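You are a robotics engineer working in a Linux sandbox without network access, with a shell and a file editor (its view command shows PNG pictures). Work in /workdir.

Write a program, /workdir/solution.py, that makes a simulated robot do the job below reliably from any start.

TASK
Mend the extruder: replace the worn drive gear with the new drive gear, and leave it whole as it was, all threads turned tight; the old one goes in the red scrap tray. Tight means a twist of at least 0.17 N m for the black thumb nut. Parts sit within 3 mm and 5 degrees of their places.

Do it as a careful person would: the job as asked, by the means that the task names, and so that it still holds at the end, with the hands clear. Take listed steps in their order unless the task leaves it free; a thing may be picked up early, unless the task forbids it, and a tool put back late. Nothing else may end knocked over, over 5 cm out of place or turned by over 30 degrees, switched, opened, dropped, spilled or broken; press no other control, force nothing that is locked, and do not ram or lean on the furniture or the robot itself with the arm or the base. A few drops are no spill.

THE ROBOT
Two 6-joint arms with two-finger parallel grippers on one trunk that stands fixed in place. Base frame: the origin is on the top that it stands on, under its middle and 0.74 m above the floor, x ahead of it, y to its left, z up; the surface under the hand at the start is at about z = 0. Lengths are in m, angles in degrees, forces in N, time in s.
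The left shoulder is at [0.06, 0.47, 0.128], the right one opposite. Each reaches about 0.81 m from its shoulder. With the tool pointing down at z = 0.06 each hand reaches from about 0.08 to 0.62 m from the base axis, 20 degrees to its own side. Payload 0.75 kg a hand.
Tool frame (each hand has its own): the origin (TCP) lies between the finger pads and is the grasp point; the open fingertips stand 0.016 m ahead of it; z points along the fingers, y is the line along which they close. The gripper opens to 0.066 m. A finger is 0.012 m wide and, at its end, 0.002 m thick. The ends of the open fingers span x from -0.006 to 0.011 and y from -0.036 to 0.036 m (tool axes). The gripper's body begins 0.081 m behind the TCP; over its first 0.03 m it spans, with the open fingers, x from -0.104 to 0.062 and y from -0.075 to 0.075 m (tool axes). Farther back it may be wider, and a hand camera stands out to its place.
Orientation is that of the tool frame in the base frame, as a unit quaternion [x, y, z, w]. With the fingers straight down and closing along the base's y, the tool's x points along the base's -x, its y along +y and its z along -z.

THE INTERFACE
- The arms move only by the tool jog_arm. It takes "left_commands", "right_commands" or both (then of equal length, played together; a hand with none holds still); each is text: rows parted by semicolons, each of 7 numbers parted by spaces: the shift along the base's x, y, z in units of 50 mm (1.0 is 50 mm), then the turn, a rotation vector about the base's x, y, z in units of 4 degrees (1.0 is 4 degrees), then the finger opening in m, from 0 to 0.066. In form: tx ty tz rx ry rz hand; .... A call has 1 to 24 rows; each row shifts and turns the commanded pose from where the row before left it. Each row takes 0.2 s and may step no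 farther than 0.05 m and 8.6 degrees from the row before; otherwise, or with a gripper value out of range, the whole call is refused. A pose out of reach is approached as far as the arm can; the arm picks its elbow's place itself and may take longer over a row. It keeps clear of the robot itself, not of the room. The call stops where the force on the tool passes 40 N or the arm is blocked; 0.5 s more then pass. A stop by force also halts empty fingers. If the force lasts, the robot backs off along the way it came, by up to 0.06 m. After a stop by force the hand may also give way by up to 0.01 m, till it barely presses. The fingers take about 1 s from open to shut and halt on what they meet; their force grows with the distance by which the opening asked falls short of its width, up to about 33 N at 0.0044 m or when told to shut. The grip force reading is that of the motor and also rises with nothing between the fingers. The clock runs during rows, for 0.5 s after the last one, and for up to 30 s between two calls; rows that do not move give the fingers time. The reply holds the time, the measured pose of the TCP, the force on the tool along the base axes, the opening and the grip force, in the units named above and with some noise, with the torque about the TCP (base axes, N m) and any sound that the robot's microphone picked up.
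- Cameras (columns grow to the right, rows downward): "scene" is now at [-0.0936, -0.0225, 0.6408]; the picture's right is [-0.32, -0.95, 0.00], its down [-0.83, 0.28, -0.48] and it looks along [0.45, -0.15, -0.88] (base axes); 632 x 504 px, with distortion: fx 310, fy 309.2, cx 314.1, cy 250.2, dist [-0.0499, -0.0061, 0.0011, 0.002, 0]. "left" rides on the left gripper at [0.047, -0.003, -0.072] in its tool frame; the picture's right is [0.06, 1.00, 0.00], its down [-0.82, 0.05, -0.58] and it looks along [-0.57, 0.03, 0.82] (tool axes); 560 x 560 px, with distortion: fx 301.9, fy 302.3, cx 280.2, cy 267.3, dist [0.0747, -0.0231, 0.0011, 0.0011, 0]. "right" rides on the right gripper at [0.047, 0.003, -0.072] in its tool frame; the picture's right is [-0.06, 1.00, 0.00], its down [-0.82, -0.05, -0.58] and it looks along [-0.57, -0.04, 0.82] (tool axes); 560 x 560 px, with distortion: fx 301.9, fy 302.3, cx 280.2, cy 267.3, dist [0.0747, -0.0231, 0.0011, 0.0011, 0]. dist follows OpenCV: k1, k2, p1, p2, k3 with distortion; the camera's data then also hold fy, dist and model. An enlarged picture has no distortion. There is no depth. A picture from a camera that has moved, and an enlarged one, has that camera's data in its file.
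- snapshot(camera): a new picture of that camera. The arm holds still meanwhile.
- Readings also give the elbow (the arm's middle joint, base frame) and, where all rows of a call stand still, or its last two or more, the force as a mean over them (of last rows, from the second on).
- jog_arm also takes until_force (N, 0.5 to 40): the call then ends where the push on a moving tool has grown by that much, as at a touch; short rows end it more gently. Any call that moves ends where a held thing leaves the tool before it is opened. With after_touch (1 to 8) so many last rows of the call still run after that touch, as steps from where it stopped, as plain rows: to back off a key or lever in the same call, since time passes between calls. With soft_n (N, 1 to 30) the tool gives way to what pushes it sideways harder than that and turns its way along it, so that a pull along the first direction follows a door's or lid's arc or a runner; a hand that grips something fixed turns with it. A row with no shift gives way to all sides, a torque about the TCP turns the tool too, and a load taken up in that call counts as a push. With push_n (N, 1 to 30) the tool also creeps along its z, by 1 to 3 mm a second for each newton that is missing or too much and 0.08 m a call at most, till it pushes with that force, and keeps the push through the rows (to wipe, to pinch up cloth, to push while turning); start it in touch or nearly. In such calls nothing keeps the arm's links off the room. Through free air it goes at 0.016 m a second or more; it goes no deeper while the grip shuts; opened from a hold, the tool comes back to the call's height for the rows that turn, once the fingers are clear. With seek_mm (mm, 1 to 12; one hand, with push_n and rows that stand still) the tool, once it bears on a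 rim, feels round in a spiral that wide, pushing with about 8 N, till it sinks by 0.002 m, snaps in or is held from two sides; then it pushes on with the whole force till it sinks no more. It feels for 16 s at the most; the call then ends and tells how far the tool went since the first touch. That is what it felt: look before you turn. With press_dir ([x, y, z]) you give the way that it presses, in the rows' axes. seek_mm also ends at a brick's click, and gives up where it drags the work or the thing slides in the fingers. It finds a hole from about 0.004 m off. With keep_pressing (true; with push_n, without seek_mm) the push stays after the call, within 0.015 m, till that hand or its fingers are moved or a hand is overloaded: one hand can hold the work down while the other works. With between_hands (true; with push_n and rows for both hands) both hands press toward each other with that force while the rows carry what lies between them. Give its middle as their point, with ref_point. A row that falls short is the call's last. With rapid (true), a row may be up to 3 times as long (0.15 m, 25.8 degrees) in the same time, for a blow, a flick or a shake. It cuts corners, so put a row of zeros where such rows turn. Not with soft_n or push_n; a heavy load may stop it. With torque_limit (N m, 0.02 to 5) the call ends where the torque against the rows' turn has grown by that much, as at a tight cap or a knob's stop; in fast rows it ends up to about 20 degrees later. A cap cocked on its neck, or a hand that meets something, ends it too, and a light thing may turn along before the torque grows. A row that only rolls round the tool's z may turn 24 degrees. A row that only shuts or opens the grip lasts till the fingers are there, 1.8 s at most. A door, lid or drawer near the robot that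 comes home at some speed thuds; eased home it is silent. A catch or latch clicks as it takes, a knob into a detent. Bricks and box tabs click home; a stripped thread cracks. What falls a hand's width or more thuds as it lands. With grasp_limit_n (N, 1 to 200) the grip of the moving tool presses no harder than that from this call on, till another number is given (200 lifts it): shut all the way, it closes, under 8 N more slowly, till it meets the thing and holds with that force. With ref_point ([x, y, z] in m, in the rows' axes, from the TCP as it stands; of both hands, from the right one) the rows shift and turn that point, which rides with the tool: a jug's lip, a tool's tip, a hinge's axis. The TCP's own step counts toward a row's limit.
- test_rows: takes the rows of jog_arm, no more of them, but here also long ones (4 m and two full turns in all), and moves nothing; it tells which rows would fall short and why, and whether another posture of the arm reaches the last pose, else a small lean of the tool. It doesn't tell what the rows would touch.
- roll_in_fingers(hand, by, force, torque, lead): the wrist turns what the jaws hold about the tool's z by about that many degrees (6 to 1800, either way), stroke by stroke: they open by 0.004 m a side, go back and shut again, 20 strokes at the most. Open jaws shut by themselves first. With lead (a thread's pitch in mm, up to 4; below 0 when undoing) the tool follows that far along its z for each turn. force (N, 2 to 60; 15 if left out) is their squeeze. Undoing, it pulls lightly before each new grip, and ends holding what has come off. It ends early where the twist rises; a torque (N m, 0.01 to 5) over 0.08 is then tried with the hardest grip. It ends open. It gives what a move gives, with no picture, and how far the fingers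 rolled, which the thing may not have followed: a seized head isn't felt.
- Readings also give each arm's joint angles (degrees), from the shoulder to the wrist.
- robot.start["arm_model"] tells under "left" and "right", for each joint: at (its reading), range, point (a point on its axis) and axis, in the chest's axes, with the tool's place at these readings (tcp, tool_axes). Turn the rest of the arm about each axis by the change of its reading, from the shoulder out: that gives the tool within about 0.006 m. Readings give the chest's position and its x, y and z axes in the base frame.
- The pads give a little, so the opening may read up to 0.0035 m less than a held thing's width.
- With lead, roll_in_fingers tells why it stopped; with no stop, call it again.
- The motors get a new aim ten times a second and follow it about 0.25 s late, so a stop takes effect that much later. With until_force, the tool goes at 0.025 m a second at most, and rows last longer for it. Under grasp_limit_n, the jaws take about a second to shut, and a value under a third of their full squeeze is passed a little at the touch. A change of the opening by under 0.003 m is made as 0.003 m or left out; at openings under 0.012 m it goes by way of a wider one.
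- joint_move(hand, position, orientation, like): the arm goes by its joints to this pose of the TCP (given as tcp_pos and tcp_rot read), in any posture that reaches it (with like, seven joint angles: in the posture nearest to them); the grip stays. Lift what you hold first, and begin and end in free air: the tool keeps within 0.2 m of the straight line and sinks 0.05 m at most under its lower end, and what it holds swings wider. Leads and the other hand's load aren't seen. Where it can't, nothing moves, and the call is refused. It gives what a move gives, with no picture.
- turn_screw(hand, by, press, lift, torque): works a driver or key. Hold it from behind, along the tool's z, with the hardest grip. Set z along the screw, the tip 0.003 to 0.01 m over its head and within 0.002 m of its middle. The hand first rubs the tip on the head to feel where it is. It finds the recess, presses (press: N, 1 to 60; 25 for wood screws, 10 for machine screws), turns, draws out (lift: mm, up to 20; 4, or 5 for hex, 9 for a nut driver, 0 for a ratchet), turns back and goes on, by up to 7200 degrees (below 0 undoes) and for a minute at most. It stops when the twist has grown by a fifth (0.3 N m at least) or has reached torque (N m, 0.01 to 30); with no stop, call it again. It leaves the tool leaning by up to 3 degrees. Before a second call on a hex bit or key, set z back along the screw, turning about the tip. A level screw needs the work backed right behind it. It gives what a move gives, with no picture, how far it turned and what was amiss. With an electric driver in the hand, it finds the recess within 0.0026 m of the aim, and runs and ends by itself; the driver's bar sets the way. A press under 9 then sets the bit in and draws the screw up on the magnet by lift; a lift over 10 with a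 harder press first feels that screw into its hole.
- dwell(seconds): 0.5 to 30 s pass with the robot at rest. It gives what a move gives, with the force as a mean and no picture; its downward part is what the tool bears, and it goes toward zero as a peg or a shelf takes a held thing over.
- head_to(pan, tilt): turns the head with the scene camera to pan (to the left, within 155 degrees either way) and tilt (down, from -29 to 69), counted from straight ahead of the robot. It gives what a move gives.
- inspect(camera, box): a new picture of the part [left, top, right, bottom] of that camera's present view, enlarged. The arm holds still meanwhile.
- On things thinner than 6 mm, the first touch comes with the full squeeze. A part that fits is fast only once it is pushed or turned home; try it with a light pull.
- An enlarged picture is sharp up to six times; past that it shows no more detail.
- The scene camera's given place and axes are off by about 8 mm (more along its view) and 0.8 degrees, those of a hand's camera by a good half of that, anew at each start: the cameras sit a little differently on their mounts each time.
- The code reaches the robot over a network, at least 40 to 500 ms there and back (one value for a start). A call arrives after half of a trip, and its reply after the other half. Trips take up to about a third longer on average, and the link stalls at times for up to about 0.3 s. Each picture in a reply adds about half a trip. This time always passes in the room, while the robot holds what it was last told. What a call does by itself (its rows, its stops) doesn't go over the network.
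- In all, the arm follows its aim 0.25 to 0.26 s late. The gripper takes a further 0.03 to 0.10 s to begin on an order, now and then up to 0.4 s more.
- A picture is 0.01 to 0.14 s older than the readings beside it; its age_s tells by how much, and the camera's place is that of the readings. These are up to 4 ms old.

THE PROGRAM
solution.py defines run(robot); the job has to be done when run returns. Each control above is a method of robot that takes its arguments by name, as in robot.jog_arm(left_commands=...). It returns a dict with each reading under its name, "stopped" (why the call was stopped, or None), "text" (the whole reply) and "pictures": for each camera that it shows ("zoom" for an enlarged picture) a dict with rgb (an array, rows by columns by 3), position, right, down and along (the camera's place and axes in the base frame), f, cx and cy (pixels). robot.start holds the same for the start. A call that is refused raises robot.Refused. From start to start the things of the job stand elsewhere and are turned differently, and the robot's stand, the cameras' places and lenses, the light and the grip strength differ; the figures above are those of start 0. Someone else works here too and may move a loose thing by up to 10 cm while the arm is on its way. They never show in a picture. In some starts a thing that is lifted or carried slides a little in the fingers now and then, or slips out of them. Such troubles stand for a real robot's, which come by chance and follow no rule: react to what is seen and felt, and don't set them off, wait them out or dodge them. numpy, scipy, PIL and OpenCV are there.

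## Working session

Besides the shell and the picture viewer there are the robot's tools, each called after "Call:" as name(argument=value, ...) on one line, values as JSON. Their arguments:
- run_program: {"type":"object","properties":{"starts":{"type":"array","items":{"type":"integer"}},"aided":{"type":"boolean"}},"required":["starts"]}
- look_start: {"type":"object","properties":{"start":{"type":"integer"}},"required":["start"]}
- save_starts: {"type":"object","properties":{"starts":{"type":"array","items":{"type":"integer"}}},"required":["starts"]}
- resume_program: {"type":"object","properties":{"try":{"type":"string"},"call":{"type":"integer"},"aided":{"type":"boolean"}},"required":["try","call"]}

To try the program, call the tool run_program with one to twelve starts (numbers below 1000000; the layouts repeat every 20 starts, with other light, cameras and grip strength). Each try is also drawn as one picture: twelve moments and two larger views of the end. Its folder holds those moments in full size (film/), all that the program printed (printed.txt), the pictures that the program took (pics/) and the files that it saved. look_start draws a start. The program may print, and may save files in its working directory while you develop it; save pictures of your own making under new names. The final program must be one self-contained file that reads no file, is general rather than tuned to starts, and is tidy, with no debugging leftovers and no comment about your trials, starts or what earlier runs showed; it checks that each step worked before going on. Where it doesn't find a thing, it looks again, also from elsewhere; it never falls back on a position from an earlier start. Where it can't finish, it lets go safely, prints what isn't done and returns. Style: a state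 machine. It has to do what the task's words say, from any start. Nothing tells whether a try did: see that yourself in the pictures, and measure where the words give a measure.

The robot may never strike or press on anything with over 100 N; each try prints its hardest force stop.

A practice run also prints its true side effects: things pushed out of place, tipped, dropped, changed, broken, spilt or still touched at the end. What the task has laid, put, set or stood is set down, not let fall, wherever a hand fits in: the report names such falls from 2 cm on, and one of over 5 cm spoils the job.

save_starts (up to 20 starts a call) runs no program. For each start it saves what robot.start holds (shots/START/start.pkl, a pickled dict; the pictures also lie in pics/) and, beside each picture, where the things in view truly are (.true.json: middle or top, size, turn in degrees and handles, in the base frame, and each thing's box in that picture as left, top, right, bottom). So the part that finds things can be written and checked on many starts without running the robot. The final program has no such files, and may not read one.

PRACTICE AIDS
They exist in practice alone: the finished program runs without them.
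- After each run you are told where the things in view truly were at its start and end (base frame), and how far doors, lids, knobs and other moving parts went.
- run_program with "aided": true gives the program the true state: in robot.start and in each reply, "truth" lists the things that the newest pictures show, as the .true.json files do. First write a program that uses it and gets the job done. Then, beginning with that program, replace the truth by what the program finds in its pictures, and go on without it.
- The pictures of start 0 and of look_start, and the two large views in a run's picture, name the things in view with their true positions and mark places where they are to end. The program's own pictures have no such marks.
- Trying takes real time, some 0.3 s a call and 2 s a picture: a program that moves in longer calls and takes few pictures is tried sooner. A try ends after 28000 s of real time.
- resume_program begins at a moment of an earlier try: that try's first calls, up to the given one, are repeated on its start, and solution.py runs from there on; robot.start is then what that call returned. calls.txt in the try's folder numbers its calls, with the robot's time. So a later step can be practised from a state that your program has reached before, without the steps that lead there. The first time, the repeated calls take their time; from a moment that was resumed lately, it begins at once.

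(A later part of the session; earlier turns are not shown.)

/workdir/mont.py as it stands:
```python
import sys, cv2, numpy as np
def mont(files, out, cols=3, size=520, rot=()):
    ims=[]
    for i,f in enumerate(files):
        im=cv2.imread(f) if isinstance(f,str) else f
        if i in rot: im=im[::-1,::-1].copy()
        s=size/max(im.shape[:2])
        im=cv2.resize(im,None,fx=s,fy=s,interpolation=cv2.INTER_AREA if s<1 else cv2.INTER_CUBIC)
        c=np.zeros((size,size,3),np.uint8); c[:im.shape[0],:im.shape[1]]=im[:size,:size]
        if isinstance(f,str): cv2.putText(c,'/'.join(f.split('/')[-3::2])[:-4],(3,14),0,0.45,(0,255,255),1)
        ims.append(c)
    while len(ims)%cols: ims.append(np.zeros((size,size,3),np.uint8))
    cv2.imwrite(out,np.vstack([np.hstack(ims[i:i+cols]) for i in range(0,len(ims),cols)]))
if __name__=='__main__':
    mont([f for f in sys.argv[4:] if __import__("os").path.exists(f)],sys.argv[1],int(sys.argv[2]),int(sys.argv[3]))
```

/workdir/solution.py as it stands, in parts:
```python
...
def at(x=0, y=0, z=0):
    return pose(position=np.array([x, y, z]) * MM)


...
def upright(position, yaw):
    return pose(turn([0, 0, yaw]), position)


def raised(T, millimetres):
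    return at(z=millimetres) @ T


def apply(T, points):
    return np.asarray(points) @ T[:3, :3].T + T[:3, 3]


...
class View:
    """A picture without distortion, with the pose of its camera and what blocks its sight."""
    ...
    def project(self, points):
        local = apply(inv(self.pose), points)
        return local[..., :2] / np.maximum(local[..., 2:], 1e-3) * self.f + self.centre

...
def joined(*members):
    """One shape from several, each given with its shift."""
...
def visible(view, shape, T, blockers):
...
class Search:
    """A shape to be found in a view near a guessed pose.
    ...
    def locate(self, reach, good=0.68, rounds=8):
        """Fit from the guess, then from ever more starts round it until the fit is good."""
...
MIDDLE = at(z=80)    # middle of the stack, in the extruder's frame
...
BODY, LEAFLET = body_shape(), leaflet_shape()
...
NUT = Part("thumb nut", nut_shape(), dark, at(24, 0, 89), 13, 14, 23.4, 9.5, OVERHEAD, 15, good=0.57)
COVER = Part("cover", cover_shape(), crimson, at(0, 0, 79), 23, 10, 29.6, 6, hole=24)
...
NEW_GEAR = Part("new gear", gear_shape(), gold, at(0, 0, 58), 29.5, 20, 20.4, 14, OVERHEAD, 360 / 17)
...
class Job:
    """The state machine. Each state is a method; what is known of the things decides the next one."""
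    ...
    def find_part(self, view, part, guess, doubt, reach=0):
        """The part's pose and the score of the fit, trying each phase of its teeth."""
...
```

Call:
run_program(starts=[53,54,55,56,57,58,59,60,61,62,63,64], aided=false)

```text
start 53: the program ran to its end; ended at 665 s after 406 calls; force stops 0; side effects: none; picture: runs/052_start53/film.png
truly, at the start (base frame, m): extruder middle [0.332, -0.001, 0.051], turned -99.0 degrees; new drive gear middle [0.29, 0.155, 0.016], turned -87.0 degrees; extruder cover middle [0.332, -0.001, 0.084], turned -99.0 degrees; black thumb nut middle [0.329, -0.024, 0.096], turned -99.0 degrees; scrap top [0.284, -0.205, 0.004], turned -69.0 degrees; red scrap tray middle [0.284, -0.205, 0.013], turned -69.0 degrees; blue parts tray middle [0.29, 0.155, 0.006], turned -87.0 degrees; extruder leaflet middle [0.536, 0.04, 0.133], turned -85.0 degrees
truly, at the end (base frame, m): extruder middle [0.334, -0.004, 0.051], turned -102.0 degrees; new drive gear middle [0.333, -0.004, 0.068], turned -96.0 degrees; extruder cover middle [0.333, -0.005, 0.084], turned -102.0 degrees; black thumb nut middle [0.329, -0.028, 0.096], turned -98.0 degrees; worn drive gear middle [0.286, -0.205, 0.014], turned -119.0 degrees; scrap top [0.285, -0.204, 0.004], turned -69.0 degrees; red scrap tray middle [0.285, -0.204, 0.013], turned -69.0 degrees; blue parts tray middle [0.29, 0.156, 0.006], turned -87.0 degrees; teal refill coil middle [0.5, 0.42, 0.018], turned -172.0 degrees; extruder leaflet middle [0.536, 0.04, 0.133], turned -85.0 degrees
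survey
unscrew
park
take_off
park
take_off
scrap
pick_up
fit
pick_up
fit
pick_up
fit
tighten
  twist on the nut: 0.40 N m
check
the extruder is mended

start 54: the program ran to its end; ended at 697 s after 382 calls; force stops 0; side effects: none; picture: runs/052_start54/film.png
truly, at the start (base frame, m): extruder middle [0.18, 0.017, 0.051], turned -74.0 degrees; new drive gear middle [0.219, 0.234, 0.016], turned -80.0 degrees; extruder cover middle [0.18, 0.017, 0.084], turned -74.0 degrees; black thumb nut middle [0.187, -0.006, 0.096], turned -74.0 degrees; scrap top [0.23, -0.194, 0.004], turned -85.0 degrees; red scrap tray middle [0.23, -0.194, 0.013], turned -85.0 degrees; extruder leaflet middle [0.454, 0.067, 0.133], turned -77.0 degrees; blue parts tray middle [0.219, 0.234, 0.006], turned -80.0 degrees; teal refill coil middle [0.45, 0.42, 0.018], turned -172.0 degrees
truly, at the end (base frame, m): extruder middle [0.182, 0.013, 0.051], turned -76.0 degrees; new drive gear middle [0.182, 0.013, 0.068], turned 131.0 degrees; extruder cover middle [0.182, 0.013, 0.084], turned -75.0 degrees; black thumb nut middle [0.187, -0.01, 0.096], turned 35.0 degrees; worn drive gear middle [0.23, -0.191, 0.014], turned -88.0 degrees; scrap top [0.23, -0.193, 0.004], turned -85.0 degrees; blue parts tray middle [0.219, 0.234, 0.006], turned -80.0 degrees; red scrap tray middle [0.23, -0.193, 0.013], turned -85.0 degrees; teal refill coil middle [0.45, 0.42, 0.018], turned -172.0 degrees; extruder leaflet middle [0.454, 0.067, 0.133], turned -77.0 degrees
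survey
unscrew
park
take_off
park
take_off
scrap
pick_up
fit
pick_up
fit
pick_up
fit
tighten
  twist on the nut: 0.45 N m
check
the extruder is mended

start 55: the program ran to its end; ended at 709 s after 385 calls; force stops 0; side effects: none; picture: runs/052_start55/film.png
truly, at the start (base frame, m): extruder middle [0.241, -0.02, 0.051], turned -138.0 degrees; new drive gear middle [0.28, 0.188, 0.016], turned -86.0 degrees; extruder cover middle [0.241, -0.02, 0.084], turned -138.0 degrees; black thumb nut middle [0.224, -0.036, 0.096], turned -138.0 degrees; scrap top [0.291, -0.236, 0.004], turned -80.0 degrees; extruder leaflet middle [0.52, 0.007, 0.133], turned -85.0 degrees; red scrap tray middle [0.291, -0.236, 0.013], turned -80.0 degrees; blue parts tray middle [0.28, 0.188, 0.006], turned -86.0 degrees; teal refill coil middle [0.5, 0.37, 0.018], turned -172.0 degrees
truly, at the end (base frame, m): extruder middle [0.238, -0.021, 0.051], turned -134.0 degrees; new drive gear middle [0.238, -0.022, 0.068], turned -121.0 degrees; extruder cover middle [0.238, -0.022, 0.084], turned -134.0 degrees; black thumb nut middle [0.221, -0.039, 0.096], turned 169.0 degrees; worn drive gear middle [0.293, -0.234, 0.014], turned -150.0 degrees; scrap top [0.291, -0.236, 0.004], turned -80.0 degrees; red scrap tray middle [0.291, -0.236, 0.013], turned -80.0 degrees; blue parts tray middle [0.282, 0.188, 0.006], turned -86.0 degrees; teal refill coil middle [0.5, 0.37, 0.018], turned -172.0 degrees; extruder leaflet middle [0.52, 0.007, 0.133], turned -85.0 degrees
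survey
unscrew
park
take_off
park
take_off
scrap
pick_up
fit
pick_up
fit
pick_up
fit
tighten
  twist on the nut: 0.40 N m
check
the extruder is mended

start 56: the program ran to its end; ended at 714 s after 439 calls; force stops 0; side effects: none; picture: runs/052_start56/film.png
truly, at the start (base frame, m): extruder middle [0.358, -0.068, 0.051], turned -103.0 degrees; new drive gear middle [0.355, 0.182, 0.016], turned -95.0 degrees; extruder cover middle [0.358, -0.067, 0.084], turned -103.0 degrees; black thumb nut middle [0.353, -0.091, 0.096], turned -103.0 degrees; scrap top [0.353, -0.242, 0.004], turned -79.0 degrees; red scrap tray middle [0.353, -0.242, 0.013], turned -79.0 degrees; blue parts tray middle [0.355, 0.182, 0.006], turned -95.0 degrees; extruder leaflet middle [0.561, 0.005, 0.133], turned -88.0 degrees; teal refill coil middle [0.55, 0.37, 0.018], turned -172.0 degrees
truly, at the end (base frame, m): extruder middle [0.358, -0.072, 0.051], turned -106.0 degrees; new drive gear middle [0.358, -0.071, 0.068], turned -78.0 degrees; extruder cover middle [0.358, -0.071, 0.084], turned -106.0 degrees; black thumb nut middle [0.352, -0.095, 0.096], turned 150.0 degrees; worn drive gear middle [0.354, -0.24, 0.014], turned -121.0 degrees; scrap top [0.353, -0.242, 0.004], turned -79.0 degrees; red scrap tray middle [0.353, -0.242, 0.013], turned -79.0 degrees; blue parts tray middle [0.355, 0.182, 0.006], turned -95.0 degrees; teal refill coil middle [0.55, 0.37, 0.018], turned -172.0 degrees
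survey
unscrew
park
take_off
park
take_off
scrap
pick_up
fit
pick_up
fit
pick_up
fit
tighten
  twist on the nut: 0.38 N m
check
  the thumb nut is not seated
regroup
survey
check
the extruder is mended

start 57: the program ran to its end; ended at 768 s after 416 calls; force stops 0; side effects: none; picture: runs/052_start57/film.png
truly, at the start (base frame, m): extruder middle [0.241, 0.014, 0.051], turned -57.0 degrees; new drive gear middle [0.225, 0.215, 0.016], turned -66.0 degrees; extruder cover middle [0.241, 0.014, 0.084], turned -57.0 degrees; black thumb nut middle [0.254, -0.006, 0.096], turned -57.0 degrees; scrap top [0.225, -0.201, 0.004], turned -91.0 degrees; extruder leaflet middle [0.48, 0.096, 0.133], turned -86.0 degrees; blue parts tray middle [0.225, 0.215, 0.006], turned -66.0 degrees; red scrap tray middle [0.225, -0.201, 0.013], turned -91.0 degrees; teal refill coil middle [0.45, 0.42, 0.018], turned -172.0 degrees
truly, at the end (base frame, m): extruder middle [0.241, 0.013, 0.051], turned -58.0 degrees; extruder cover middle [0.242, 0.013, 0.084], turned -57.0 degrees; black thumb nut middle [0.254, -0.008, 0.096], turned -129.0 degrees; worn drive gear middle [0.226, -0.202, 0.014], turned -89.0 degrees; scrap top [0.225, -0.201, 0.004], turned -91.0 degrees; blue parts tray middle [0.225, 0.215, 0.006], turned -66.0 degrees; red scrap tray middle [0.225, -0.201, 0.013], turned -91.0 degrees; teal refill coil middle [0.45, 0.42, 0.018], turned -172.0 degrees; extruder leaflet middle [0.48, 0.096, 0.133], turned -86.0 degrees
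survey
unscrew
park
take_off
park
take_off
scrap
pick_up
fit
pick_up
fit
pick_up
fit
tighten
  twist on the nut: 0.40 N m
check
the extruder is mended

start 58: the program ran to its end; ended at 818 s after 432 calls; force stops 0; side effects: none; picture: runs/052_start58/film.png
truly, at the start (base frame, m): extruder middle [0.24, -0.01, 0.051], turned -131.0 degrees; new drive gear middle [0.238, 0.181, 0.016], turned -93.0 degrees; extruder cover middle [0.24, -0.01, 0.084], turned -131.0 degrees; black thumb nut middle [0.224, -0.028, 0.096], turned -131.0 degrees; scrap top [0.25, -0.181, 0.004], turned -90.0 degrees; extruder leaflet middle [0.473, -0.096, 0.133], turned -78.0 degrees; red scrap tray middle [0.25, -0.181, 0.013], turned -90.0 degrees; blue parts tray middle [0.238, 0.181, 0.006], turned -93.0 degrees; teal refill coil middle [0.45, 0.42, 0.018], turned -172.0 degrees
truly, at the end (base frame, m): extruder middle [0.239, -0.011, 0.051], turned -131.0 degrees; new drive gear middle [0.239, -0.011, 0.068], turned 96.0 degrees; extruder cover middle [0.239, -0.01, 0.084], turned -131.0 degrees; black thumb nut middle [0.223, -0.029, 0.096], turned -167.0 degrees; worn drive gear middle [0.25, -0.18, 0.014], turned -129.0 degrees; scrap top [0.25, -0.181, 0.004], turned -90.0 degrees; red scrap tray middle [0.25, -0.181, 0.013], turned -90.0 degrees; blue parts tray middle [0.238, 0.182, 0.006], turned -93.0 degrees; teal refill coil middle [0.45, 0.42, 0.018], turned -172.0 degrees; extruder leaflet middle [0.473, -0.096, 0.133], turned -78.0 degrees
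survey
unscrew
park
take_off
park
take_off
scrap
pick_up
fit
pick_up
fit
pick_up
fit
tighten
  twist on the nut: 0.40 N m
check
the extruder is mended

start 59: the program ran to its end; ended at 697 s after 381 calls; force stops 0; side effects: none; picture: runs/052_start59/film.png
truly, at the start (base frame, m): extruder middle [0.172, 0.021, 0.051], turned -98.0 degrees; new drive gear middle [0.254, 0.217, 0.016], turned -126.0 degrees; extruder cover middle [0.172, 0.021, 0.084], turned -98.0 degrees; black thumb nut middle [0.168, -0.003, 0.096], turned -98.0 degrees; scrap top [0.227, -0.196, 0.004], turned -74.0 degrees; extruder leaflet middle [0.487, -0.056, 0.133], turned -87.0 degrees; blue parts tray middle [0.254, 0.217, 0.006], turned -126.0 degrees; red scrap tray middle [0.227, -0.196, 0.013], turned -74.0 degrees; teal refill coil middle [0.45, 0.42, 0.018], turned -172.0 degrees
truly, at the end (base frame, m): extruder middle [0.171, 0.019, 0.051], turned -98.0 degrees; new drive gear middle [0.171, 0.019, 0.068], turned -86.0 degrees; extruder cover middle [0.171, 0.019, 0.084], turned -98.0 degrees; black thumb nut middle [0.168, -0.005, 0.096], turned 44.0 degrees; worn drive gear middle [0.226, -0.193, 0.014], turned -118.0 degrees; scrap top [0.227, -0.196, 0.004], turned -74.0 degrees; blue parts tray middle [0.255, 0.217, 0.006], turned -126.0 degrees; red scrap tray middle [0.227, -0.196, 0.013], turned -74.0 degrees; teal refill coil middle [0.45, 0.42, 0.018], turned -172.0 degrees; extruder leaflet middle [0.487, -0.056, 0.133], turned -87.0 degrees
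survey
unscrew
park
take_off
park
take_off
scrap
pick_up
fit
pick_up
fit
pick_up
fit
tighten
  twist on the nut: 0.43 N m
check
the extruder is mended

start 60: the program ran to its end; ended at 1084 s after 527 calls; force stops 0; side effects: none; picture: runs/052_start60/film.png
truly, at the start (base frame, m): extruder middle [0.32, 0.005, 0.051], turned -112.0 degrees; new drive gear middle [0.305, 0.196, 0.016], turned -65.0 degrees; extruder cover middle [0.32, 0.005, 0.084], turned -112.0 degrees; black thumb nut middle [0.311, -0.017, 0.096], turned -112.0 degrees; scrap top [0.274, -0.19, 0.004], turned -75.0 degrees; blue parts tray middle [0.305, 0.196, 0.006], turned -65.0 degrees; extruder leaflet middle [0.529, 0.02, 0.133], turned -91.0 degrees; red scrap tray middle [0.274, -0.19, 0.013], turned -75.0 degrees; teal refill coil middle [0.5, 0.42, 0.018], turned -172.0 degrees
truly, at the end (base frame, m): extruder middle [0.32, 0.002, 0.051], turned -113.0 degrees; new drive gear middle [0.319, 0.002, 0.068], turned -69.0 degrees; extruder cover middle [0.319, 0.002, 0.084], turned -113.0 degrees; black thumb nut middle [0.31, -0.02, 0.096], turned -128.0 degrees; worn drive gear middle [0.272, -0.191, 0.014], turned -133.0 degrees; scrap top [0.274, -0.19, 0.004], turned -75.0 degrees; red scrap tray middle [0.274, -0.19, 0.013], turned -75.0 degrees; blue parts tray middle [0.307, 0.194, 0.006], turned -65.0 degrees; teal refill coil middle [0.5, 0.42, 0.018], turned -172.0 degrees; extruder leaflet middle [0.529, 0.02, 0.133], turned -91.0 degrees
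survey
unscrew
park
take_off
park
take_off
scrap
pick_up
pick_up
pick_up
fit
pick_up
fit
pick_up
pick_up
  the thumb nut is missing
survey
search
pick_up
fit
tighten
  twist on the nut: 0.44 N m
check
  the thumb nut is not seated
regroup
survey
check
  the thumb nut is not seated
regroup
survey
check
  the thumb nut is not seated
regroup
survey
  the extruder is not in sight
regroup
survey
check
  the thumb nut is not seated
regroup
survey
check
  the thumb nut is not seated
regroup
survey
check
  the thumb nut is not seated
regroup
survey
check
  the thumb nut is not seated
regroup
survey
check
  the thumb nut is not seated
regroup
survey
check
  the thumb nut is not seated
regroup
survey
check
  the thumb nut is not seated
regroup
survey
check
  the thumb nut is not seated
regroup
survey
check
  the thumb nut is not seated
regroup
survey
check
  the thumb nut is not seated
regroup
survey
check
  the thumb nut is not seated
regroup
survey
check
  the thumb nut is not seated
regroup
withdraw
not done: the last check

start 61: the program ran to its end; ended at 716 s after 408 calls; force stops 0; side effects: none; picture: runs/052_start61/film.png
truly, at the start (base frame, m): extruder middle [0.238, 0.0, 0.051], turned -96.0 degrees; new drive gear middle [0.234, 0.17, 0.016], turned -86.0 degrees; extruder cover middle [0.238, 0.0, 0.084], turned -96.0 degrees; black thumb nut middle [0.236, -0.024, 0.096], turned -96.0 degrees; scrap top [0.24, -0.185, 0.004], turned -105.0 degrees; extruder leaflet middle [0.476, -0.073, 0.133], turned -90.0 degrees; red scrap tray middle [0.24, -0.185, 0.013], turned -105.0 degrees; blue parts tray middle [0.234, 0.17, 0.006], turned -86.0 degrees; teal refill coil middle [0.45, 0.42, 0.018], turned -172.0 degrees
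truly, at the end (base frame, m): extruder middle [0.238, -0.001, 0.051], turned -96.0 degrees; new drive gear middle [0.238, -0.001, 0.068], turned -59.0 degrees; extruder cover middle [0.238, -0.001, 0.084], turned -96.0 degrees; black thumb nut middle [0.235, -0.025, 0.096], turned 167.0 degrees; worn drive gear middle [0.24, -0.184, 0.014], turned -105.0 degrees; scrap top [0.24, -0.185, 0.004], turned -105.0 degrees; red scrap tray middle [0.24, -0.185, 0.013], turned -105.0 degrees; teal refill coil middle [0.45, 0.42, 0.018], turned -172.0 degrees; blue parts tray middle [0.234, 0.17, 0.005], turned -86.0 degrees; extruder leaflet middle [0.476, -0.073, 0.133], turned -90.0 degrees
survey
unscrew
park
take_off
park
take_off
scrap
pick_up
pick_up
fit
pick_up
fit
pick_up
fit
tighten
  twist on the nut: 0.41 N m
check
the extruder is mended

start 62: the program ran to its end; ended at 721 s after 399 calls; force stops 0; side effects: none; picture: runs/052_start62/film.png
truly, at the start (base frame, m): extruder middle [0.366, -0.007, 0.051], turned -63.0 degrees; new drive gear middle [0.348, 0.146, 0.016], turned -88.0 degrees; extruder cover middle [0.366, -0.007, 0.084], turned -63.0 degrees; black thumb nut middle [0.377, -0.028, 0.096], turned -63.0 degrees; worn drive gear middle [0.366, -0.007, 0.068], turned -63.0 degrees; scrap top [0.319, -0.178, 0.004], turned -84.0 degrees; blue parts tray middle [0.348, 0.146, 0.006], turned -88.0 degrees; red scrap tray middle [0.319, -0.178, 0.013], turned -84.0 degrees; extruder leaflet middle [0.581, -0.024, 0.133], turned -93.0 degrees; teal refill coil middle [0.55, 0.42, 0.018], turned -172.0 degrees
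truly, at the end (base frame, m): extruder middle [0.365, -0.013, 0.051], turned -67.0 degrees; new drive gear middle [0.365, -0.013, 0.068], turned -55.0 degrees; extruder cover middle [0.365, -0.014, 0.084], turned -68.0 degrees; black thumb nut middle [0.374, -0.035, 0.096], turned -49.0 degrees; worn drive gear middle [0.318, -0.178, 0.014], turned -105.0 degrees; scrap top [0.319, -0.178, 0.004], turned -84.0 degrees; red scrap tray middle [0.319, -0.178, 0.013], turned -84.0 degrees; blue parts tray middle [0.348, 0.146, 0.006], turned -88.0 degrees; teal refill coil middle [0.55, 0.42, 0.018], turned -172.0 degrees; extruder leaflet middle [0.581, -0.024, 0.133], turned -93.0 degrees
survey
unscrew
park
take_off
park
take_off
scrap
pick_up
fit
pick_up
fit
pick_up
  the thumb nut is missing
survey
search
pick_up
fit
tighten
  twist on the nut: 0.41 N m
check
the extruder is mended

start 63: the program ran to its end; ended at 705 s after 385 calls; force stops 0; side effects: none; picture: runs/052_start63/film.png
truly, at the start (base frame, m): extruder middle [0.206, 0.026, 0.051], turned -148.0 degrees; new drive gear middle [0.25, 0.196, 0.016], turned -100.0 degrees; extruder cover middle [0.206, 0.026, 0.084], turned -148.0 degrees; black thumb nut middle [0.186, 0.014, 0.096], turned -148.0 degrees; scrap top [0.224, -0.176, 0.004], turned -67.0 degrees; extruder leaflet middle [0.458, -0.099, 0.133], turned -88.0 degrees; blue parts tray middle [0.25, 0.196, 0.006], turned -100.0 degrees; red scrap tray middle [0.224, -0.176, 0.013], turned -67.0 degrees; teal refill coil middle [0.45, 0.42, 0.018], turned -172.0 degrees
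truly, at the end (base frame, m): extruder middle [0.202, 0.028, 0.051], turned -152.0 degrees; extruder cover middle [0.202, 0.029, 0.084], turned -152.0 degrees; black thumb nut middle [0.181, 0.017, 0.096], turned -167.0 degrees; worn drive gear middle [0.227, -0.173, 0.014], turned -152.0 degrees; scrap top [0.224, -0.175, 0.004], turned -67.0 degrees; blue parts tray middle [0.25, 0.196, 0.006], turned -100.0 degrees; red scrap tray middle [0.224, -0.175, 0.013], turned -67.0 degrees; teal refill coil middle [0.45, 0.42, 0.018], turned -172.0 degrees; extruder leaflet middle [0.458, -0.099, 0.133], turned -88.0 degrees
survey
unscrew
park
take_off
park
take_off
scrap
pick_up
fit
pick_up
fit
pick_up
fit
tighten
  twist on the nut: 0.39 N m
check
the extruder is mended

start 64: the program ran to its end; ended at 996 s after 518 calls; force stops 0; side effects: none; picture: runs/052_start64/film.png
truly, at the start (base frame, m): extruder middle [0.289, 0.04, 0.051], turned -96.0 degrees; new drive gear middle [0.231, 0.191, 0.016], turned -104.0 degrees; extruder cover middle [0.289, 0.04, 0.084], turned -96.0 degrees; black thumb nut middle [0.287, 0.016, 0.096], turned -96.0 degrees; scrap top [0.221, -0.168, 0.004], turned -84.0 degrees; extruder leaflet middle [0.483, -0.015, 0.133], turned -83.0 degrees; red scrap tray middle [0.221, -0.168, 0.013], turned -84.0 degrees; blue parts tray middle [0.231, 0.191, 0.006], turned -104.0 degrees; teal refill coil middle [0.45, 0.42, 0.018], turned -172.0 degrees
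truly, at the end (base frame, m): extruder middle [0.283, 0.042, 0.051], turned -101.0 degrees; new drive gear middle [0.283, 0.041, 0.068], turned 114.0 degrees; extruder cover middle [0.284, 0.042, 0.084], turned -102.0 degrees; black thumb nut middle [0.278, 0.018, 0.096], turned -168.0 degrees; worn drive gear middle [0.221, -0.17, 0.014], turned -108.0 degrees; scrap top [0.221, -0.168, 0.004], turned -84.0 degrees; blue parts tray middle [0.231, 0.191, 0.006], turned -104.0 degrees; teal refill coil middle [0.45, 0.42, 0.018], turned -172.0 degrees; red scrap tray middle [0.221, -0.168, 0.013], turned -84.0 degrees; extruder leaflet middle [0.483, -0.015, 0.133], turned -83.0 degrees
survey
unscrew
park
take_off
park
take_off
scrap
pick_up
fit
take_off
park
pick_up
pick_up
fit
pick_up
fit
pick_up
  the thumb nut is missing
survey
search
pick_up
  the left arm was stopped: the pose is out of reach
regroup
survey
  the left arm was stopped: the pose is out of reach
regroup
survey
  the left arm was stopped: the pose is out of reach
regroup
survey
pick_up
fit
tighten
  twist on the nut: 0.41 N m
check
the extruder is mended
```

View /workdir/runs/052_start60/film.png

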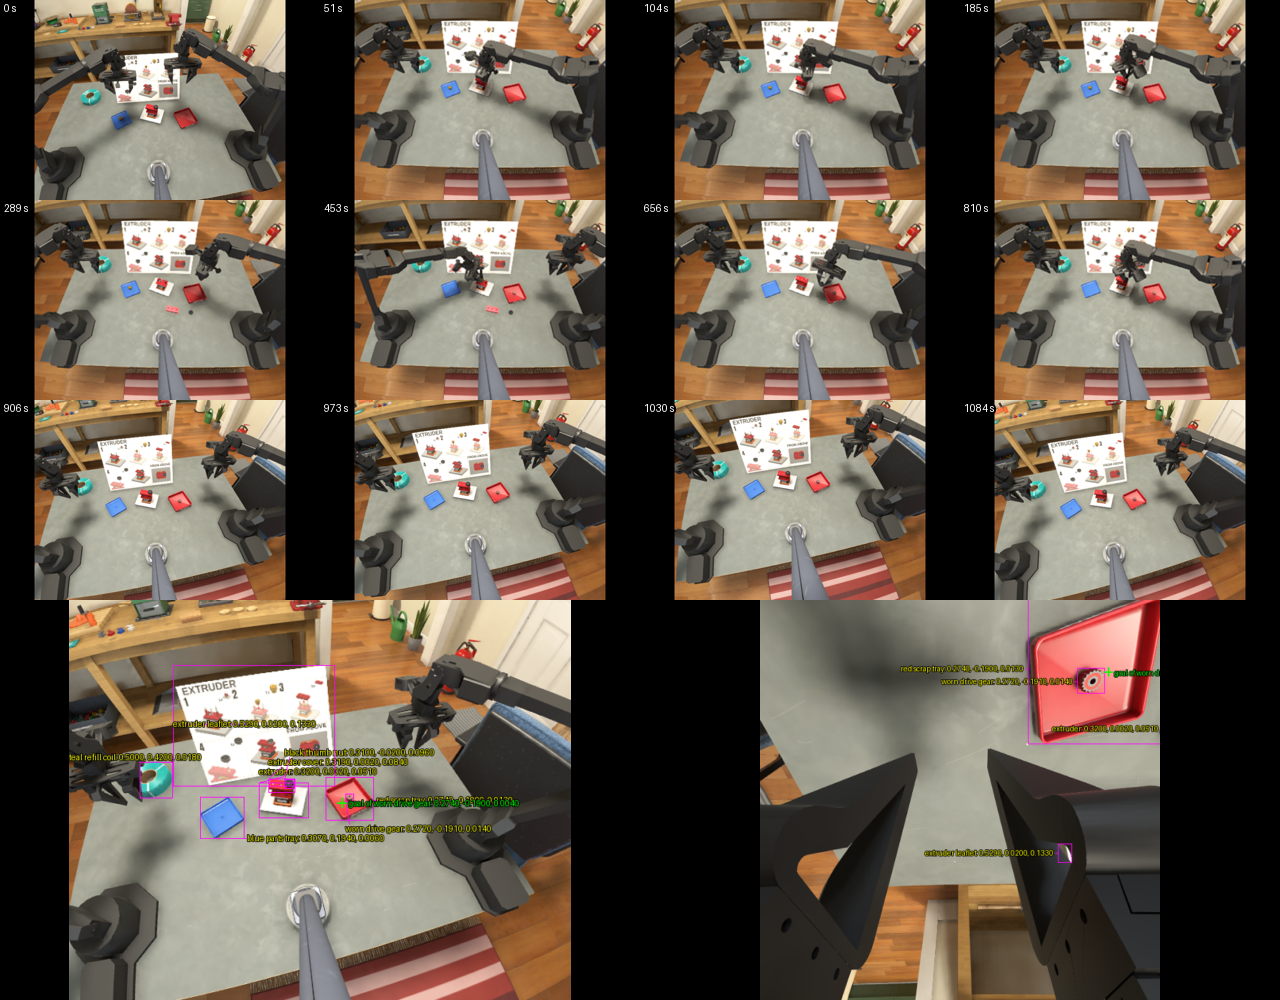

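```bash
cd /workdir && ls runs/052_start60 runs/052_start60/film; ls runs/052_start60/pics | tail -70; tail -60 runs/052_start60/calls.txt | cut -c1-160; cat devrun.py
```

```text
runs/052_start60:
calls.txt
film
film.png
pics
printed.txt
solution.py

runs/052_start60/film:
00_0s.png
01_51s.png
02_104s.png
03_185s.png
04_289s.png
05_453s.png
06_656s.png
07_810s.png
08_906s.png
09_973s.png
10_1030s.png
11_1084s.png
510_zoom.json
510_zoom.png
512_zoom.json
512_zoom.png
515_scene.json
515_scene.png
516_zoom.json
516_zoom.png
518_zoom.json
518_zoom.png
521_scene.json
521_scene.png
522_zoom.json
522_zoom.png
524_zoom.json
524_zoom.png
527_scene.json
527_scene.png
528_zoom.json
528_zoom.png
530_zoom.json
530_zoom.png
533_scene.json
533_scene.png
534_zoom.json
534_zoom.png
536_zoom.json
536_zoom.png
539_scene.json
539_scene.png
540_zoom.json
540_zoom.png
542_zoom.json
542_zoom.png
545_scene.json
545_scene.png
546_zoom.json
546_zoom.png
548_zoom.json
548_zoom.png
551_scene.json
551_scene.png
552_zoom.json
552_zoom.png
554_zoom.json
554_zoom.png
557_scene.json
557_scene.png
558_zoom.json
558_zoom.png
560_zoom.json
560_zoom.png
563_scene.json
563_scene.png
564_zoom.json
564_zoom.png
566_zoom.json
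566_zoom.png
569_scene.json
569_scene.png
570_zoom.json
570_zoom.png
572_zoom.json
572_zoom.png
575_scene.json
575_scene.png
576_zoom.json
576_zoom.png
578_zoom.json
578_zoom.png
468 943.7 s head_to
469 944.0 s snapshot
470 944.6 s inspect
471 951.6 s jog_arm
472 952.0 s inspect
473 956.9 s jog_arm
474 958.2 s head_to
475 958.6 s snapshot
476 959.2 s inspect
477 966.0 s jog_arm
478 966.3 s inspect
479 971.1 s jog_arm
480 972.7 s head_to
481 973.0 s snapshot
482 973.5 s inspect
483 980.2 s jog_arm
484 980.5 s inspect
485 985.4 s jog_arm
486 987.0 s head_to
487 987.3 s snapshot
488 987.8 s inspect
489 994.3 s jog_arm
490 994.6 s inspect
491 999.4 s jog_arm
492 1000.8 s head_to
493 1001.1 s snapshot
494 1001.7 s inspect
495 1009.0 s jog_arm
496 1009.2 s inspect
497 1014.0 s jog_arm
498 1015.3 s head_to
499 1015.6 s snapshot
500 1016.1 s inspect
501 1023.0 s jog_arm
502 1023.2 s inspect
503 1027.9 s jog_arm
504 1029.5 s head_to
505 1029.8 s snapshot
506 1030.3 s inspect
507 1037.5 s jog_arm
508 1037.8 s inspect
509 1042.6 s jog_arm
510 1043.9 s head_to
511 1044.2 s snapshot
512 1044.8 s inspect
513 1051.4 s jog_arm
514 1051.7 s inspect
515 1056.3 s jog_arm
516 1057.7 s head_to
517 1058.0 s snapshot
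518 1058.5 s inspect
519 1064.9 s jog_arm
520 1065.2 s inspect
521 1069.8 s jog_arm
522 1071.3 s head_to
523 1071.5 s snapshot
524 1072.1 s inspect
525 1079.0 s jog_arm
526 1079.3 s inspect
527 1084.0 s jog_arm


# ---- development harness
import pickle,glob,time,sys,traceback
np.set_printoptions(precision=2, suppress=True, linewidth=170)
DROP=[];RESUME=None;STOP=None;MAXSET=None
PARTS={p.name:p for p in(NUT,COVER,WORN_GEAR,NEW_GEAR)};PARTS.update(red=SCRAP_TRAY,blue=PARTS_TRAY)
TRUE={'thumb nut':'black thumb nut','cover':'extruder cover','worn gear':'worn drive gear','new gear':'new drive gear'}
class Tap:
    def __init__(s,robot): s.robot=robot;s.start=robot.start;s.Refused=robot.Refused;s.n=0;s.truth={};s.last={};s.pics=0;s.t=0
    def __getattr__(s,name):
        def call(**kw):
            s.n+=1;r=getattr(s.robot,name)(**kw);s.last=r;s.t=r.get('t',s.t);s.pics+=bool(r.get('pictures'))
            for t in r.get('truth',[]):
                o=s.truth.get(t['name']);s.truth[t['name']]=t
                if o and 'centre' in t and t['name'] not in TRUE.values():
                    d=np.array(t['centre'])-o['centre']
                    if norm(d)>.0035 or abs(wrapped(t['yaw']-o['yaw']))>3.5: log('MOVED',t['name'],d*1e3,t['yaw']-o['yaw'],t['tilt'],'hands',np.array(r['left_tcp_pos']),np.array(r['right_tcp_pos']))
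            TEXTS.append('#%d %s %s\n%s'%(s.n,name,kw,r['text']))
            if r.get('stopped'): log('STOP',r['stopped'])
            ex=[l for l in r['text'].split('\n') if not l.startswith(('left','right','chest','head pan','t:','stopped')) and 'times; it has' not in l and l.strip()]
            if ex: log('SAID',ex)
            return r
        return call
LOG=[];TEXTS=[];TAP=None
def log(*a):
    LOG.append('%4d %5.0f '%(TAP.n,TAP.t)+' '.join(('%.2f'%x if isinstance(x,(float,np.floating)) else str(x)) for x in a))
def tru(name):
    t=TAP.truth.get(TRUE.get(name,name));return t and (t.get('centre'),t['yaw'],t.get('tilt'))
import types
sys.modules['devsol']=_m=types.ModuleType('devsol')
for _c in(Arm,View,Shape): _c.__module__='devsol';setattr(_m,_c.__name__,_c)
class P(pickle.Pickler):
    def persistent_id(s,o):
        if isinstance(o,Part): return o.name
        if isinstance(o,Tray): return o.colour.__name__
        if isinstance(o,Tap): return 'tap'
class U(pickle.Unpickler):
    def persistent_load(s,k): return TAP if k=='tap' else PARTS[k]
    def find_class(s,m,n): return globals()[n] if n in('Arm','View','Shape') else super().find_class(m,n)
def wrap(cls,name,after):
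    f=getattr(cls,name,None)
    if f is None: return
    def g(self,*a,**k):
        r=f(self,*a,**k);after(self,r,*a,**k);return r
    g.__name__=name;setattr(cls,name,g)
def rel(T): return np.r_[T[:3,3]*1e3,heading(T),tilt(T)]
VIEWS=[]
def keep(view,shape,T,tag,score,blockers=()):
    VIEWS.append(dict(n=TAP.n,pic=TAP.pics,tag=tag,score=score,T=T,pose=view.pose.copy(),f=view.f,c=view.centre,blockers=[b[1] for b in view.blockers]))
    im=view.rgb[...,::-1].copy()
    try:
        for p in view.project(apply(T,visible(view,shape,T,blockers)[0])): cv2.circle(im,(int(p[0]*8),int(p[1]*8)),6,(0,255,0),-1,cv2.LINE_AA,3)
    except Exception: pass
    cv2.putText(im,'%d %s %.2f'%(TAP.n,tag,score),(4,22),0,.7,(0,255,255),2)
    cv2.imwrite('v%04d_%s.jpg'%(TAP.n,tag.replace(' ','')),im,[1,80])
wrap(Search,'locate',lambda s,r,*a,**k:(log(' locate',r[1],gap(s.guess@MIDDLE,r[0]@MIDDLE)),keep(s.view,s.shape,r[0],'body',r[1],s.blockers)))
wrap(Job,'find_part',lambda s,r,v,p,g,d,reach=0:(log(' part',p.name,r[1],gap(g,r[0]),tru(p.name) or ''),keep(v,p.shape,r[0],p.name,r[1])) if d[0]>.5 else 0)
wrap(Arm,'calibrate',lambda s,r,*a:log(' cal',s.side,r[1],rel(r[0]),s.calibration))
wrap(Job,'height_on_post',lambda s,r,v,p,*a,**k:log(' height',p.name,r,tru(p.name) or ''))
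wrap(Job,'see_held',lambda s,r,*a,**k:log(' held',r,s.in_hand[:3,3]*1e3,s.in_hand[:3,2],'w',s.holder.width))
wrap(Job,'shut_on',lambda s,r,a,p,T:log(' shut',p.name,a.width,s.in_hand[:3,3]*1e3,a.q))
wrap(Job,'grip_nut',lambda s,r,a,*x:log(' grip',a.width,s.rise,r[:3,3]*1e3,rel(s.extruder),tru('extruder') or ''))
wrap(Job,'find_extruder',lambda s,r:log(' scene',rel(s.extruder),tru('extruder') or ''))
wrap(Job,'find_leaflet',lambda s,r:log(' leaflet',s.obstacles[37:38],tru('extruder leaflet') or ''))
wrap(Job,'comes_along',lambda s,r,*a:log(' comes',r))
wrap(Arm,'sight_fingers',lambda s,r:log(' fingers',None if r is None else apply(moved(s.mount,s.calibration[6:]),r)*1e3-[PAD,0,TIPS]))
wrap(Job,'free_spots',lambda s,r,*a:log(' spots',[(round(c,1),(p[:2]*1e3).round().tolist()) for c,p in r[:8]]))
wrap(Job,'engage',lambda s,r:log(' ENGAGED',s.held.name,s.off_seat()))
wrap(Job,'lower',lambda s,r:log(' lowered',s.held.name,s.off_seat()))
wrap(Job,'lose',lambda s,r,p,T:log('LOST',p.name,rel(T),tru(p.name) or ''))
wrap(Job,'suspects',lambda s,r,v,p,n:(log(' suspects',(np.array(r).reshape(-1,3)[:,:2]*1e3).round().tolist(),tru(p.name) or ''),cv2.imwrite('v%04d_wide.jpg'%TAP.n,v.rgb[...,::-1])))
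def after_id(s,r,v,p,spot):
    log(' identify',p.name,r[1],r[0] is not None and np.r_[p.middle(r[0])*1e3,r[0][:3,2]],tru(p.name) or '')
    if r[0] is not None: keep(v,p.shape,r[0],'id'+p.name,r[1],s.standing(p))
    with open('id_%04d.pkl'%TAP.n,'wb') as f: P(f).dump(dict(rgb=v.rgb,pose=v.pose,f=v.f,c=v.centre,blockers=v.blockers,part=p,spot=spot,truth=tru(p.name),job={k:x for k,x in vars(s).items() if k in('extruder','trays','places','stack','rise','leaflet')}))
wrap(Job,'identify',after_id)
wrap(Job,'find_tray',lambda s,r,v,c,z:log(' tray',c.colour.__name__,r,c in s.trays and rel(s.trays[c]),tru('red scrap tray' if c is SCRAP_TRAY else 'blue parts tray') or ''))
wrap(Job,'plan_pick',lambda s,r,p:log(' plan',r[0].side,r[1][:3,3]*1e3,r[1][:3,2],r[0].inverse(r[1])))
JOB=None
def after_push(a,r,*x,**k):
    j=JOB;log('   push',gap(a.pose,x[-1])[:3],'F',np.array(TAP.last[a.side+'_wrist_force']),'tw',a.twist,'w',a.width,*(('off',j.off_seat()) if j.holder is a and j.scrapped else ()))
wrap(Arm,'push',after_push)
wrap(Arm,'spin',lambda a,r,x,*y,**k:log('   spin',x,'roll',a.roll(),'F',np.array(TAP.last[a.side+'_wrist_force']),'tw',a.twist,'w',a.width) if not a.opening else 0)
wrap(Arm,'settle',lambda a,r,T,*x,**k:log('   settle',gap(a.pose,T)[:3]))
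MOVES=[];VERBOSE=0
_follow=Arm.follow
def follow(a,way,free,**k):
    q0,aim0,lag0=a.q,a.aim,a.lag.copy();r=_follow(a,way,free,**k)
    MOVES.append(dict(n=TAP.n,side=a.side,q0=q0,aim0=aim0,way=way,q=a.q,aim=a.aim,lag=lag0,free=free,stopped=r,w=a.width,J=a.forward(a.q)[1]))
    if VERBOSE: log('     mv',int(free),'want',(way[-1]-q0)[:5],'got',(a.q-q0)[:5],'lead',(a.aim-a.q)[:5],'lag',a.lag[[1,2,7,8]])
    return r
Arm.follow=follow
class Stop(Exception): pass
class Dev(Job):
    def drop(self,height=None,lean=None,dx=0,dy=0):
        a=self.holder;r=np.random.default_rng(int(abs(a.q[0])*1000))
        T=at(dx,dy)@raised(a.pose,(height or r.uniform(60,170))-a.pose[2,3]/MM)
        lean=r.uniform(-35,35) if lean is None else lean
        T=T@turned(y=lean)
        if np.isfinite(a.strain(T)) and self.room(T)>25: a.go(T)
        else: a.go(raised(a.pose,60))
        a.set_fingers(50);a.set_fingers(0);log('DROPPED',rel(a.pose));raise Setback('dropped on purpose')
    def enter(self,state):
        with open('snap_%04d.pkl'%TAP.n,'wb') as f: P(f).dump({k:v for k,v in vars(self).items()})
        log('==',state.__name__,self.held.name if self.held else '');print(TAP.n,end=' ')
        if state.__name__==STOP: raise Stop
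        def logged():
            try:
                drops=DROP.get(self.startkey(),[]) if isinstance(DROP,dict) else DROP
                if drops and self.held is not None and self.held.name==drops[0][0] and state.__name__==drops[0][1]: self.drop(*drops.pop(0)[2:])
                state()
            except (Setback,self.robot.Refused) as e:
                log('SETBACK',e);raise
        logged.__name__=state.__name__
        Job.enter(self,logged)
def run(robot):
    global TAP,JOB,MAX_SETBACKS
    TAP=Tap(robot);t0=time.process_time()
    if MAXSET: MAX_SETBACKS=MAXSET
    if RESUME:
        JOB=Dev.__new__(Dev);TAP.n=RESUME[2]
        vars(JOB).update(U(open('/workdir/runs/%03d_start%d/snap_%04d.pkl'%RESUME,'rb')).load())
        for a in JOB.arms: a.adrift=getattr(a,'adrift',False)
    else: JOB=Dev(TAP)
    try: JOB.run()
    except Stop: pass
    except Exception: log(traceback.format_exc());raise
    finally:
        open('texts.txt','w').write('\n'.join(TEXTS));open('log.txt','w').write('\n'.join(LOG)+'\n');pickle.dump(VIEWS,open('views.pkl','wb'));pickle.dump(MOVES,open('moves.pkl','wb'));print('calls',TAP.n,'pics',TAP.pics,'cpu %.0f'%(time.process_time()-t0))
MAX_STEPS=70
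```

```bash
cd /workdir && R=runs/052_start60/pics; python3 mont.py tmp/m.png 3 480 $R/578_zoom.png $R/572_zoom.png $R/566_zoom.png $R/510_zoom.png $R/512_zoom.png $R/576_zoom.png; cat $R/578_zoom.json; grep -n . runs/052_start60/calls.txt | sed -n 405,440p
```

```text
{"position": [0.2908, -0.0489, 0.2085], "right": [-0.8592, 0.5096, -0.0466], "down": [0.3664, 0.6761, 0.6393], "along": [0.3573, 0.5322, -0.7675], "f": 574.6, "cx": 284.4, "cy": 418.9, "age_s": 0.042}405:405 822.6 s jog_arm
406:406 826.6 s jog_arm
407:407 827.9 s jog_arm
408:408 829.5 s jog_arm
409:409 833.5 s jog_arm
410:410 833.8 s inspect
411:411 835.5 s jog_arm
412:412 837.1 s jog_arm
413:413 838.5 s jog_arm
414:414 840.0 s jog_arm
415:415 843.9 s jog_arm
416:416 845.1 s jog_arm
417:417 846.7 s jog_arm
418:418 848.1 s jog_arm
419:419 848.4 s inspect
420:420 850.2 s jog_arm
421:421 851.4 s jog_arm
422:422 852.6 s jog_arm
423:423 853.8 s jog_arm
424:424 855.0 s jog_arm
425:425 856.2 s jog_arm
426:426 857.4 s jog_arm
427:427 858.6 s jog_arm
428:428 859.8 s jog_arm
429:429 861.0 s jog_arm
430:430 862.2 s jog_arm
431:431 863.8 s jog_arm
432:432 866.0 s jog_arm
433:433 867.1 s joint_move
434:434 869.7 s jog_arm
435:435 870.0 s inspect
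436:436 874.8 s jog_arm
437:437 876.1 s head_to
438:438 876.4 s snapshot
439:439 876.9 s inspect
440:440 884.0 s jog_arm
```

View /workdir/tmp/m.png

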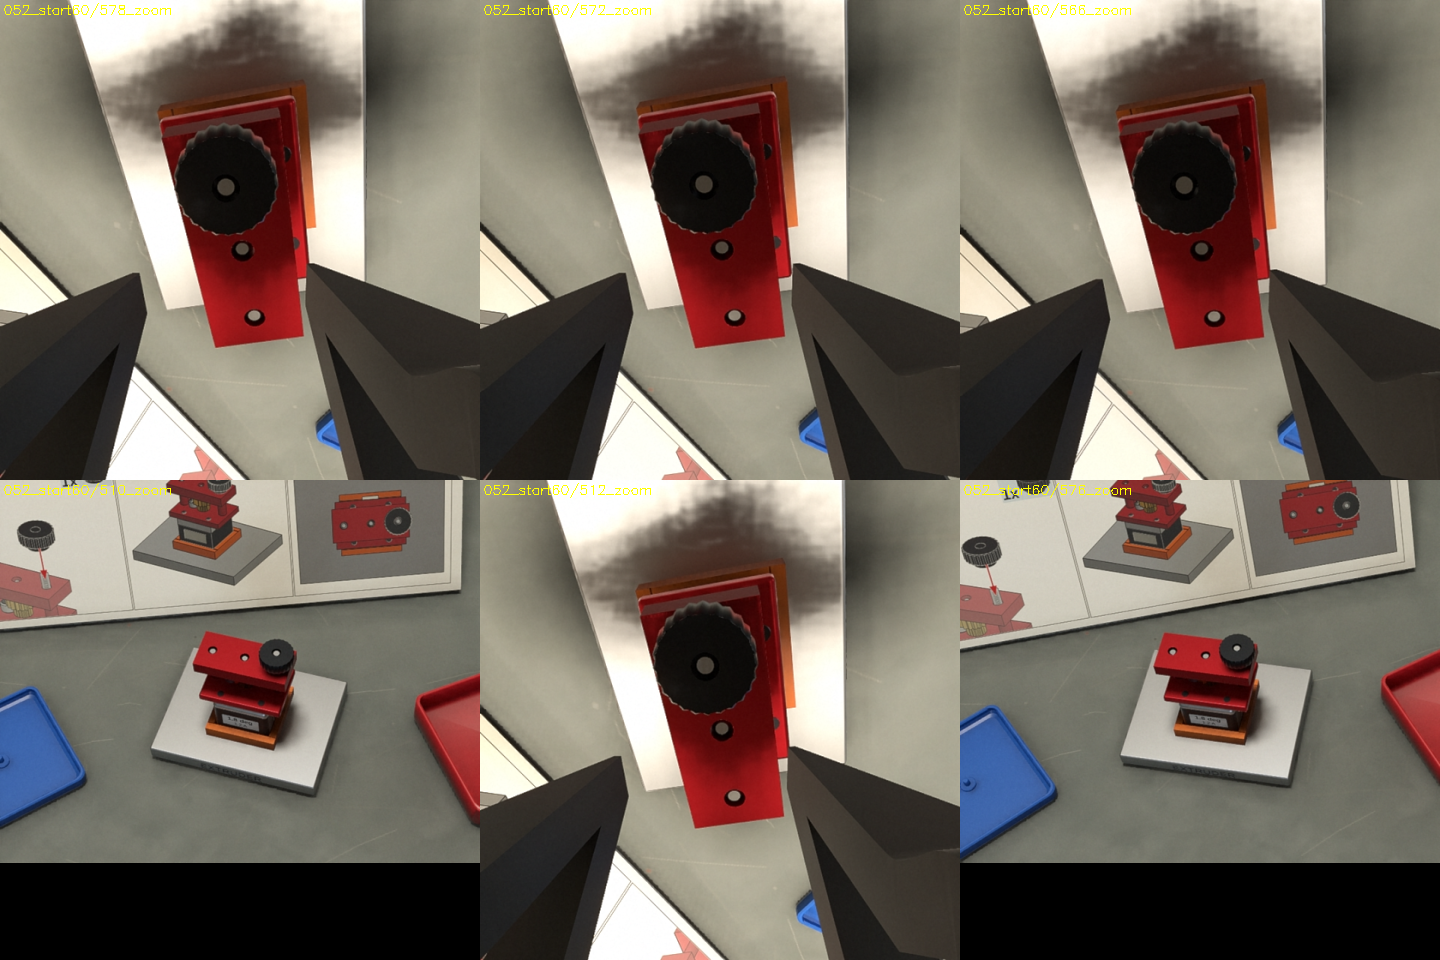

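```bash
cd /workdir && cat > t23.py <<'EOF'
import sys,json,glob,numpy as np,cv2
from solution import *
np.set_printoptions(precision=2,suppress=True,linewidth=170)
def load(p):
    d=json.load(open(p[:-4]+'.json'));d['rgb']=cv2.imread(p)[...,::-1];return View(d)
def go(p,x,y,yaw,out):
    v=load(p)
    shape=joined((BODY,at()),(NEW_GEAR.shape,NEW_GEAR.seat),(COVER.shape,COVER.seat))
    E=upright([x,y,0],yaw)
    s=Search(v,shape,E,MIDDLE[:3,3],(12,12,12,4,4,6),[(NUT.shape,E@NUT.seat)])
    T,sc=s.locate(35)
    s=Search(v,shape,T,MIDDLE[:3,3],(8,8,8,2.3,2.3,3.5),[(NUT.shape,T@NUT.seat)])
    T,sc=s.locate(28)
    j=Job.__new__(Job);j.extruder=T
    print(p,'body',round(sc,2))
    seat=T@NUT.seat
    im=v.rgb[...,::-1].copy()
    for z in (0,2):
        P,score=j.find_part(v,NUT,raised(seat,z),(0.3,0.3,3,0.5,0.5,8))
        print('  z',z,round(score,2),(inv(seat)@P)[:3,3]*1e3)
        if z==0:
            for q in v.project(apply(P,visible(v,NUT.shape,P,())[0])): cv2.circle(im,(int(q[0]*8),int(q[1]*8)),5,(0,255,0),-1,cv2.LINE_AA,3)
    for q in v.project(apply(T,visible(v,shape,T,s.blockers)[0])): cv2.circle(im,(int(q[0]*8),int(q[1]*8)),5,(255,255,0),-1,cv2.LINE_AA,3)
    cv2.imwrite(out,im)
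if __name__=='__main__':
    for k,n in enumerate((578,572,566,512)): go('runs/052_start60/pics/%d_zoom.png'%n,.32,.002,-113,'tmp/o%d.png'%k)
EOF
python3 t23.py; python3 mont.py tmp/m.png 2 700 tmp/o0.png tmp/o1.png
```

```text
runs/052_start60/pics/578_zoom.png body 0.68
  z 0 0.61 [-0.02 -0.31  2.39]
  z 2 0.6 [-0.02 -0.28  2.41]
runs/052_start60/pics/572_zoom.png body 0.77
  z 0 0.61 [ 0.22 -0.05  0.57]
  z 2 0.6 [-0.12  0.14  0.79]
runs/052_start60/pics/566_zoom.png body 0.78
  z 0 0.61 [0.17 0.03 0.48]
  z 2 0.58 [-0.13  0.18  1.08]
runs/052_start60/pics/512_zoom.png body 0.78
  z 0 0.64 [0.16 0.05 0.49]
  z 2 0.63 [-0.22  0.17  1.01]
```

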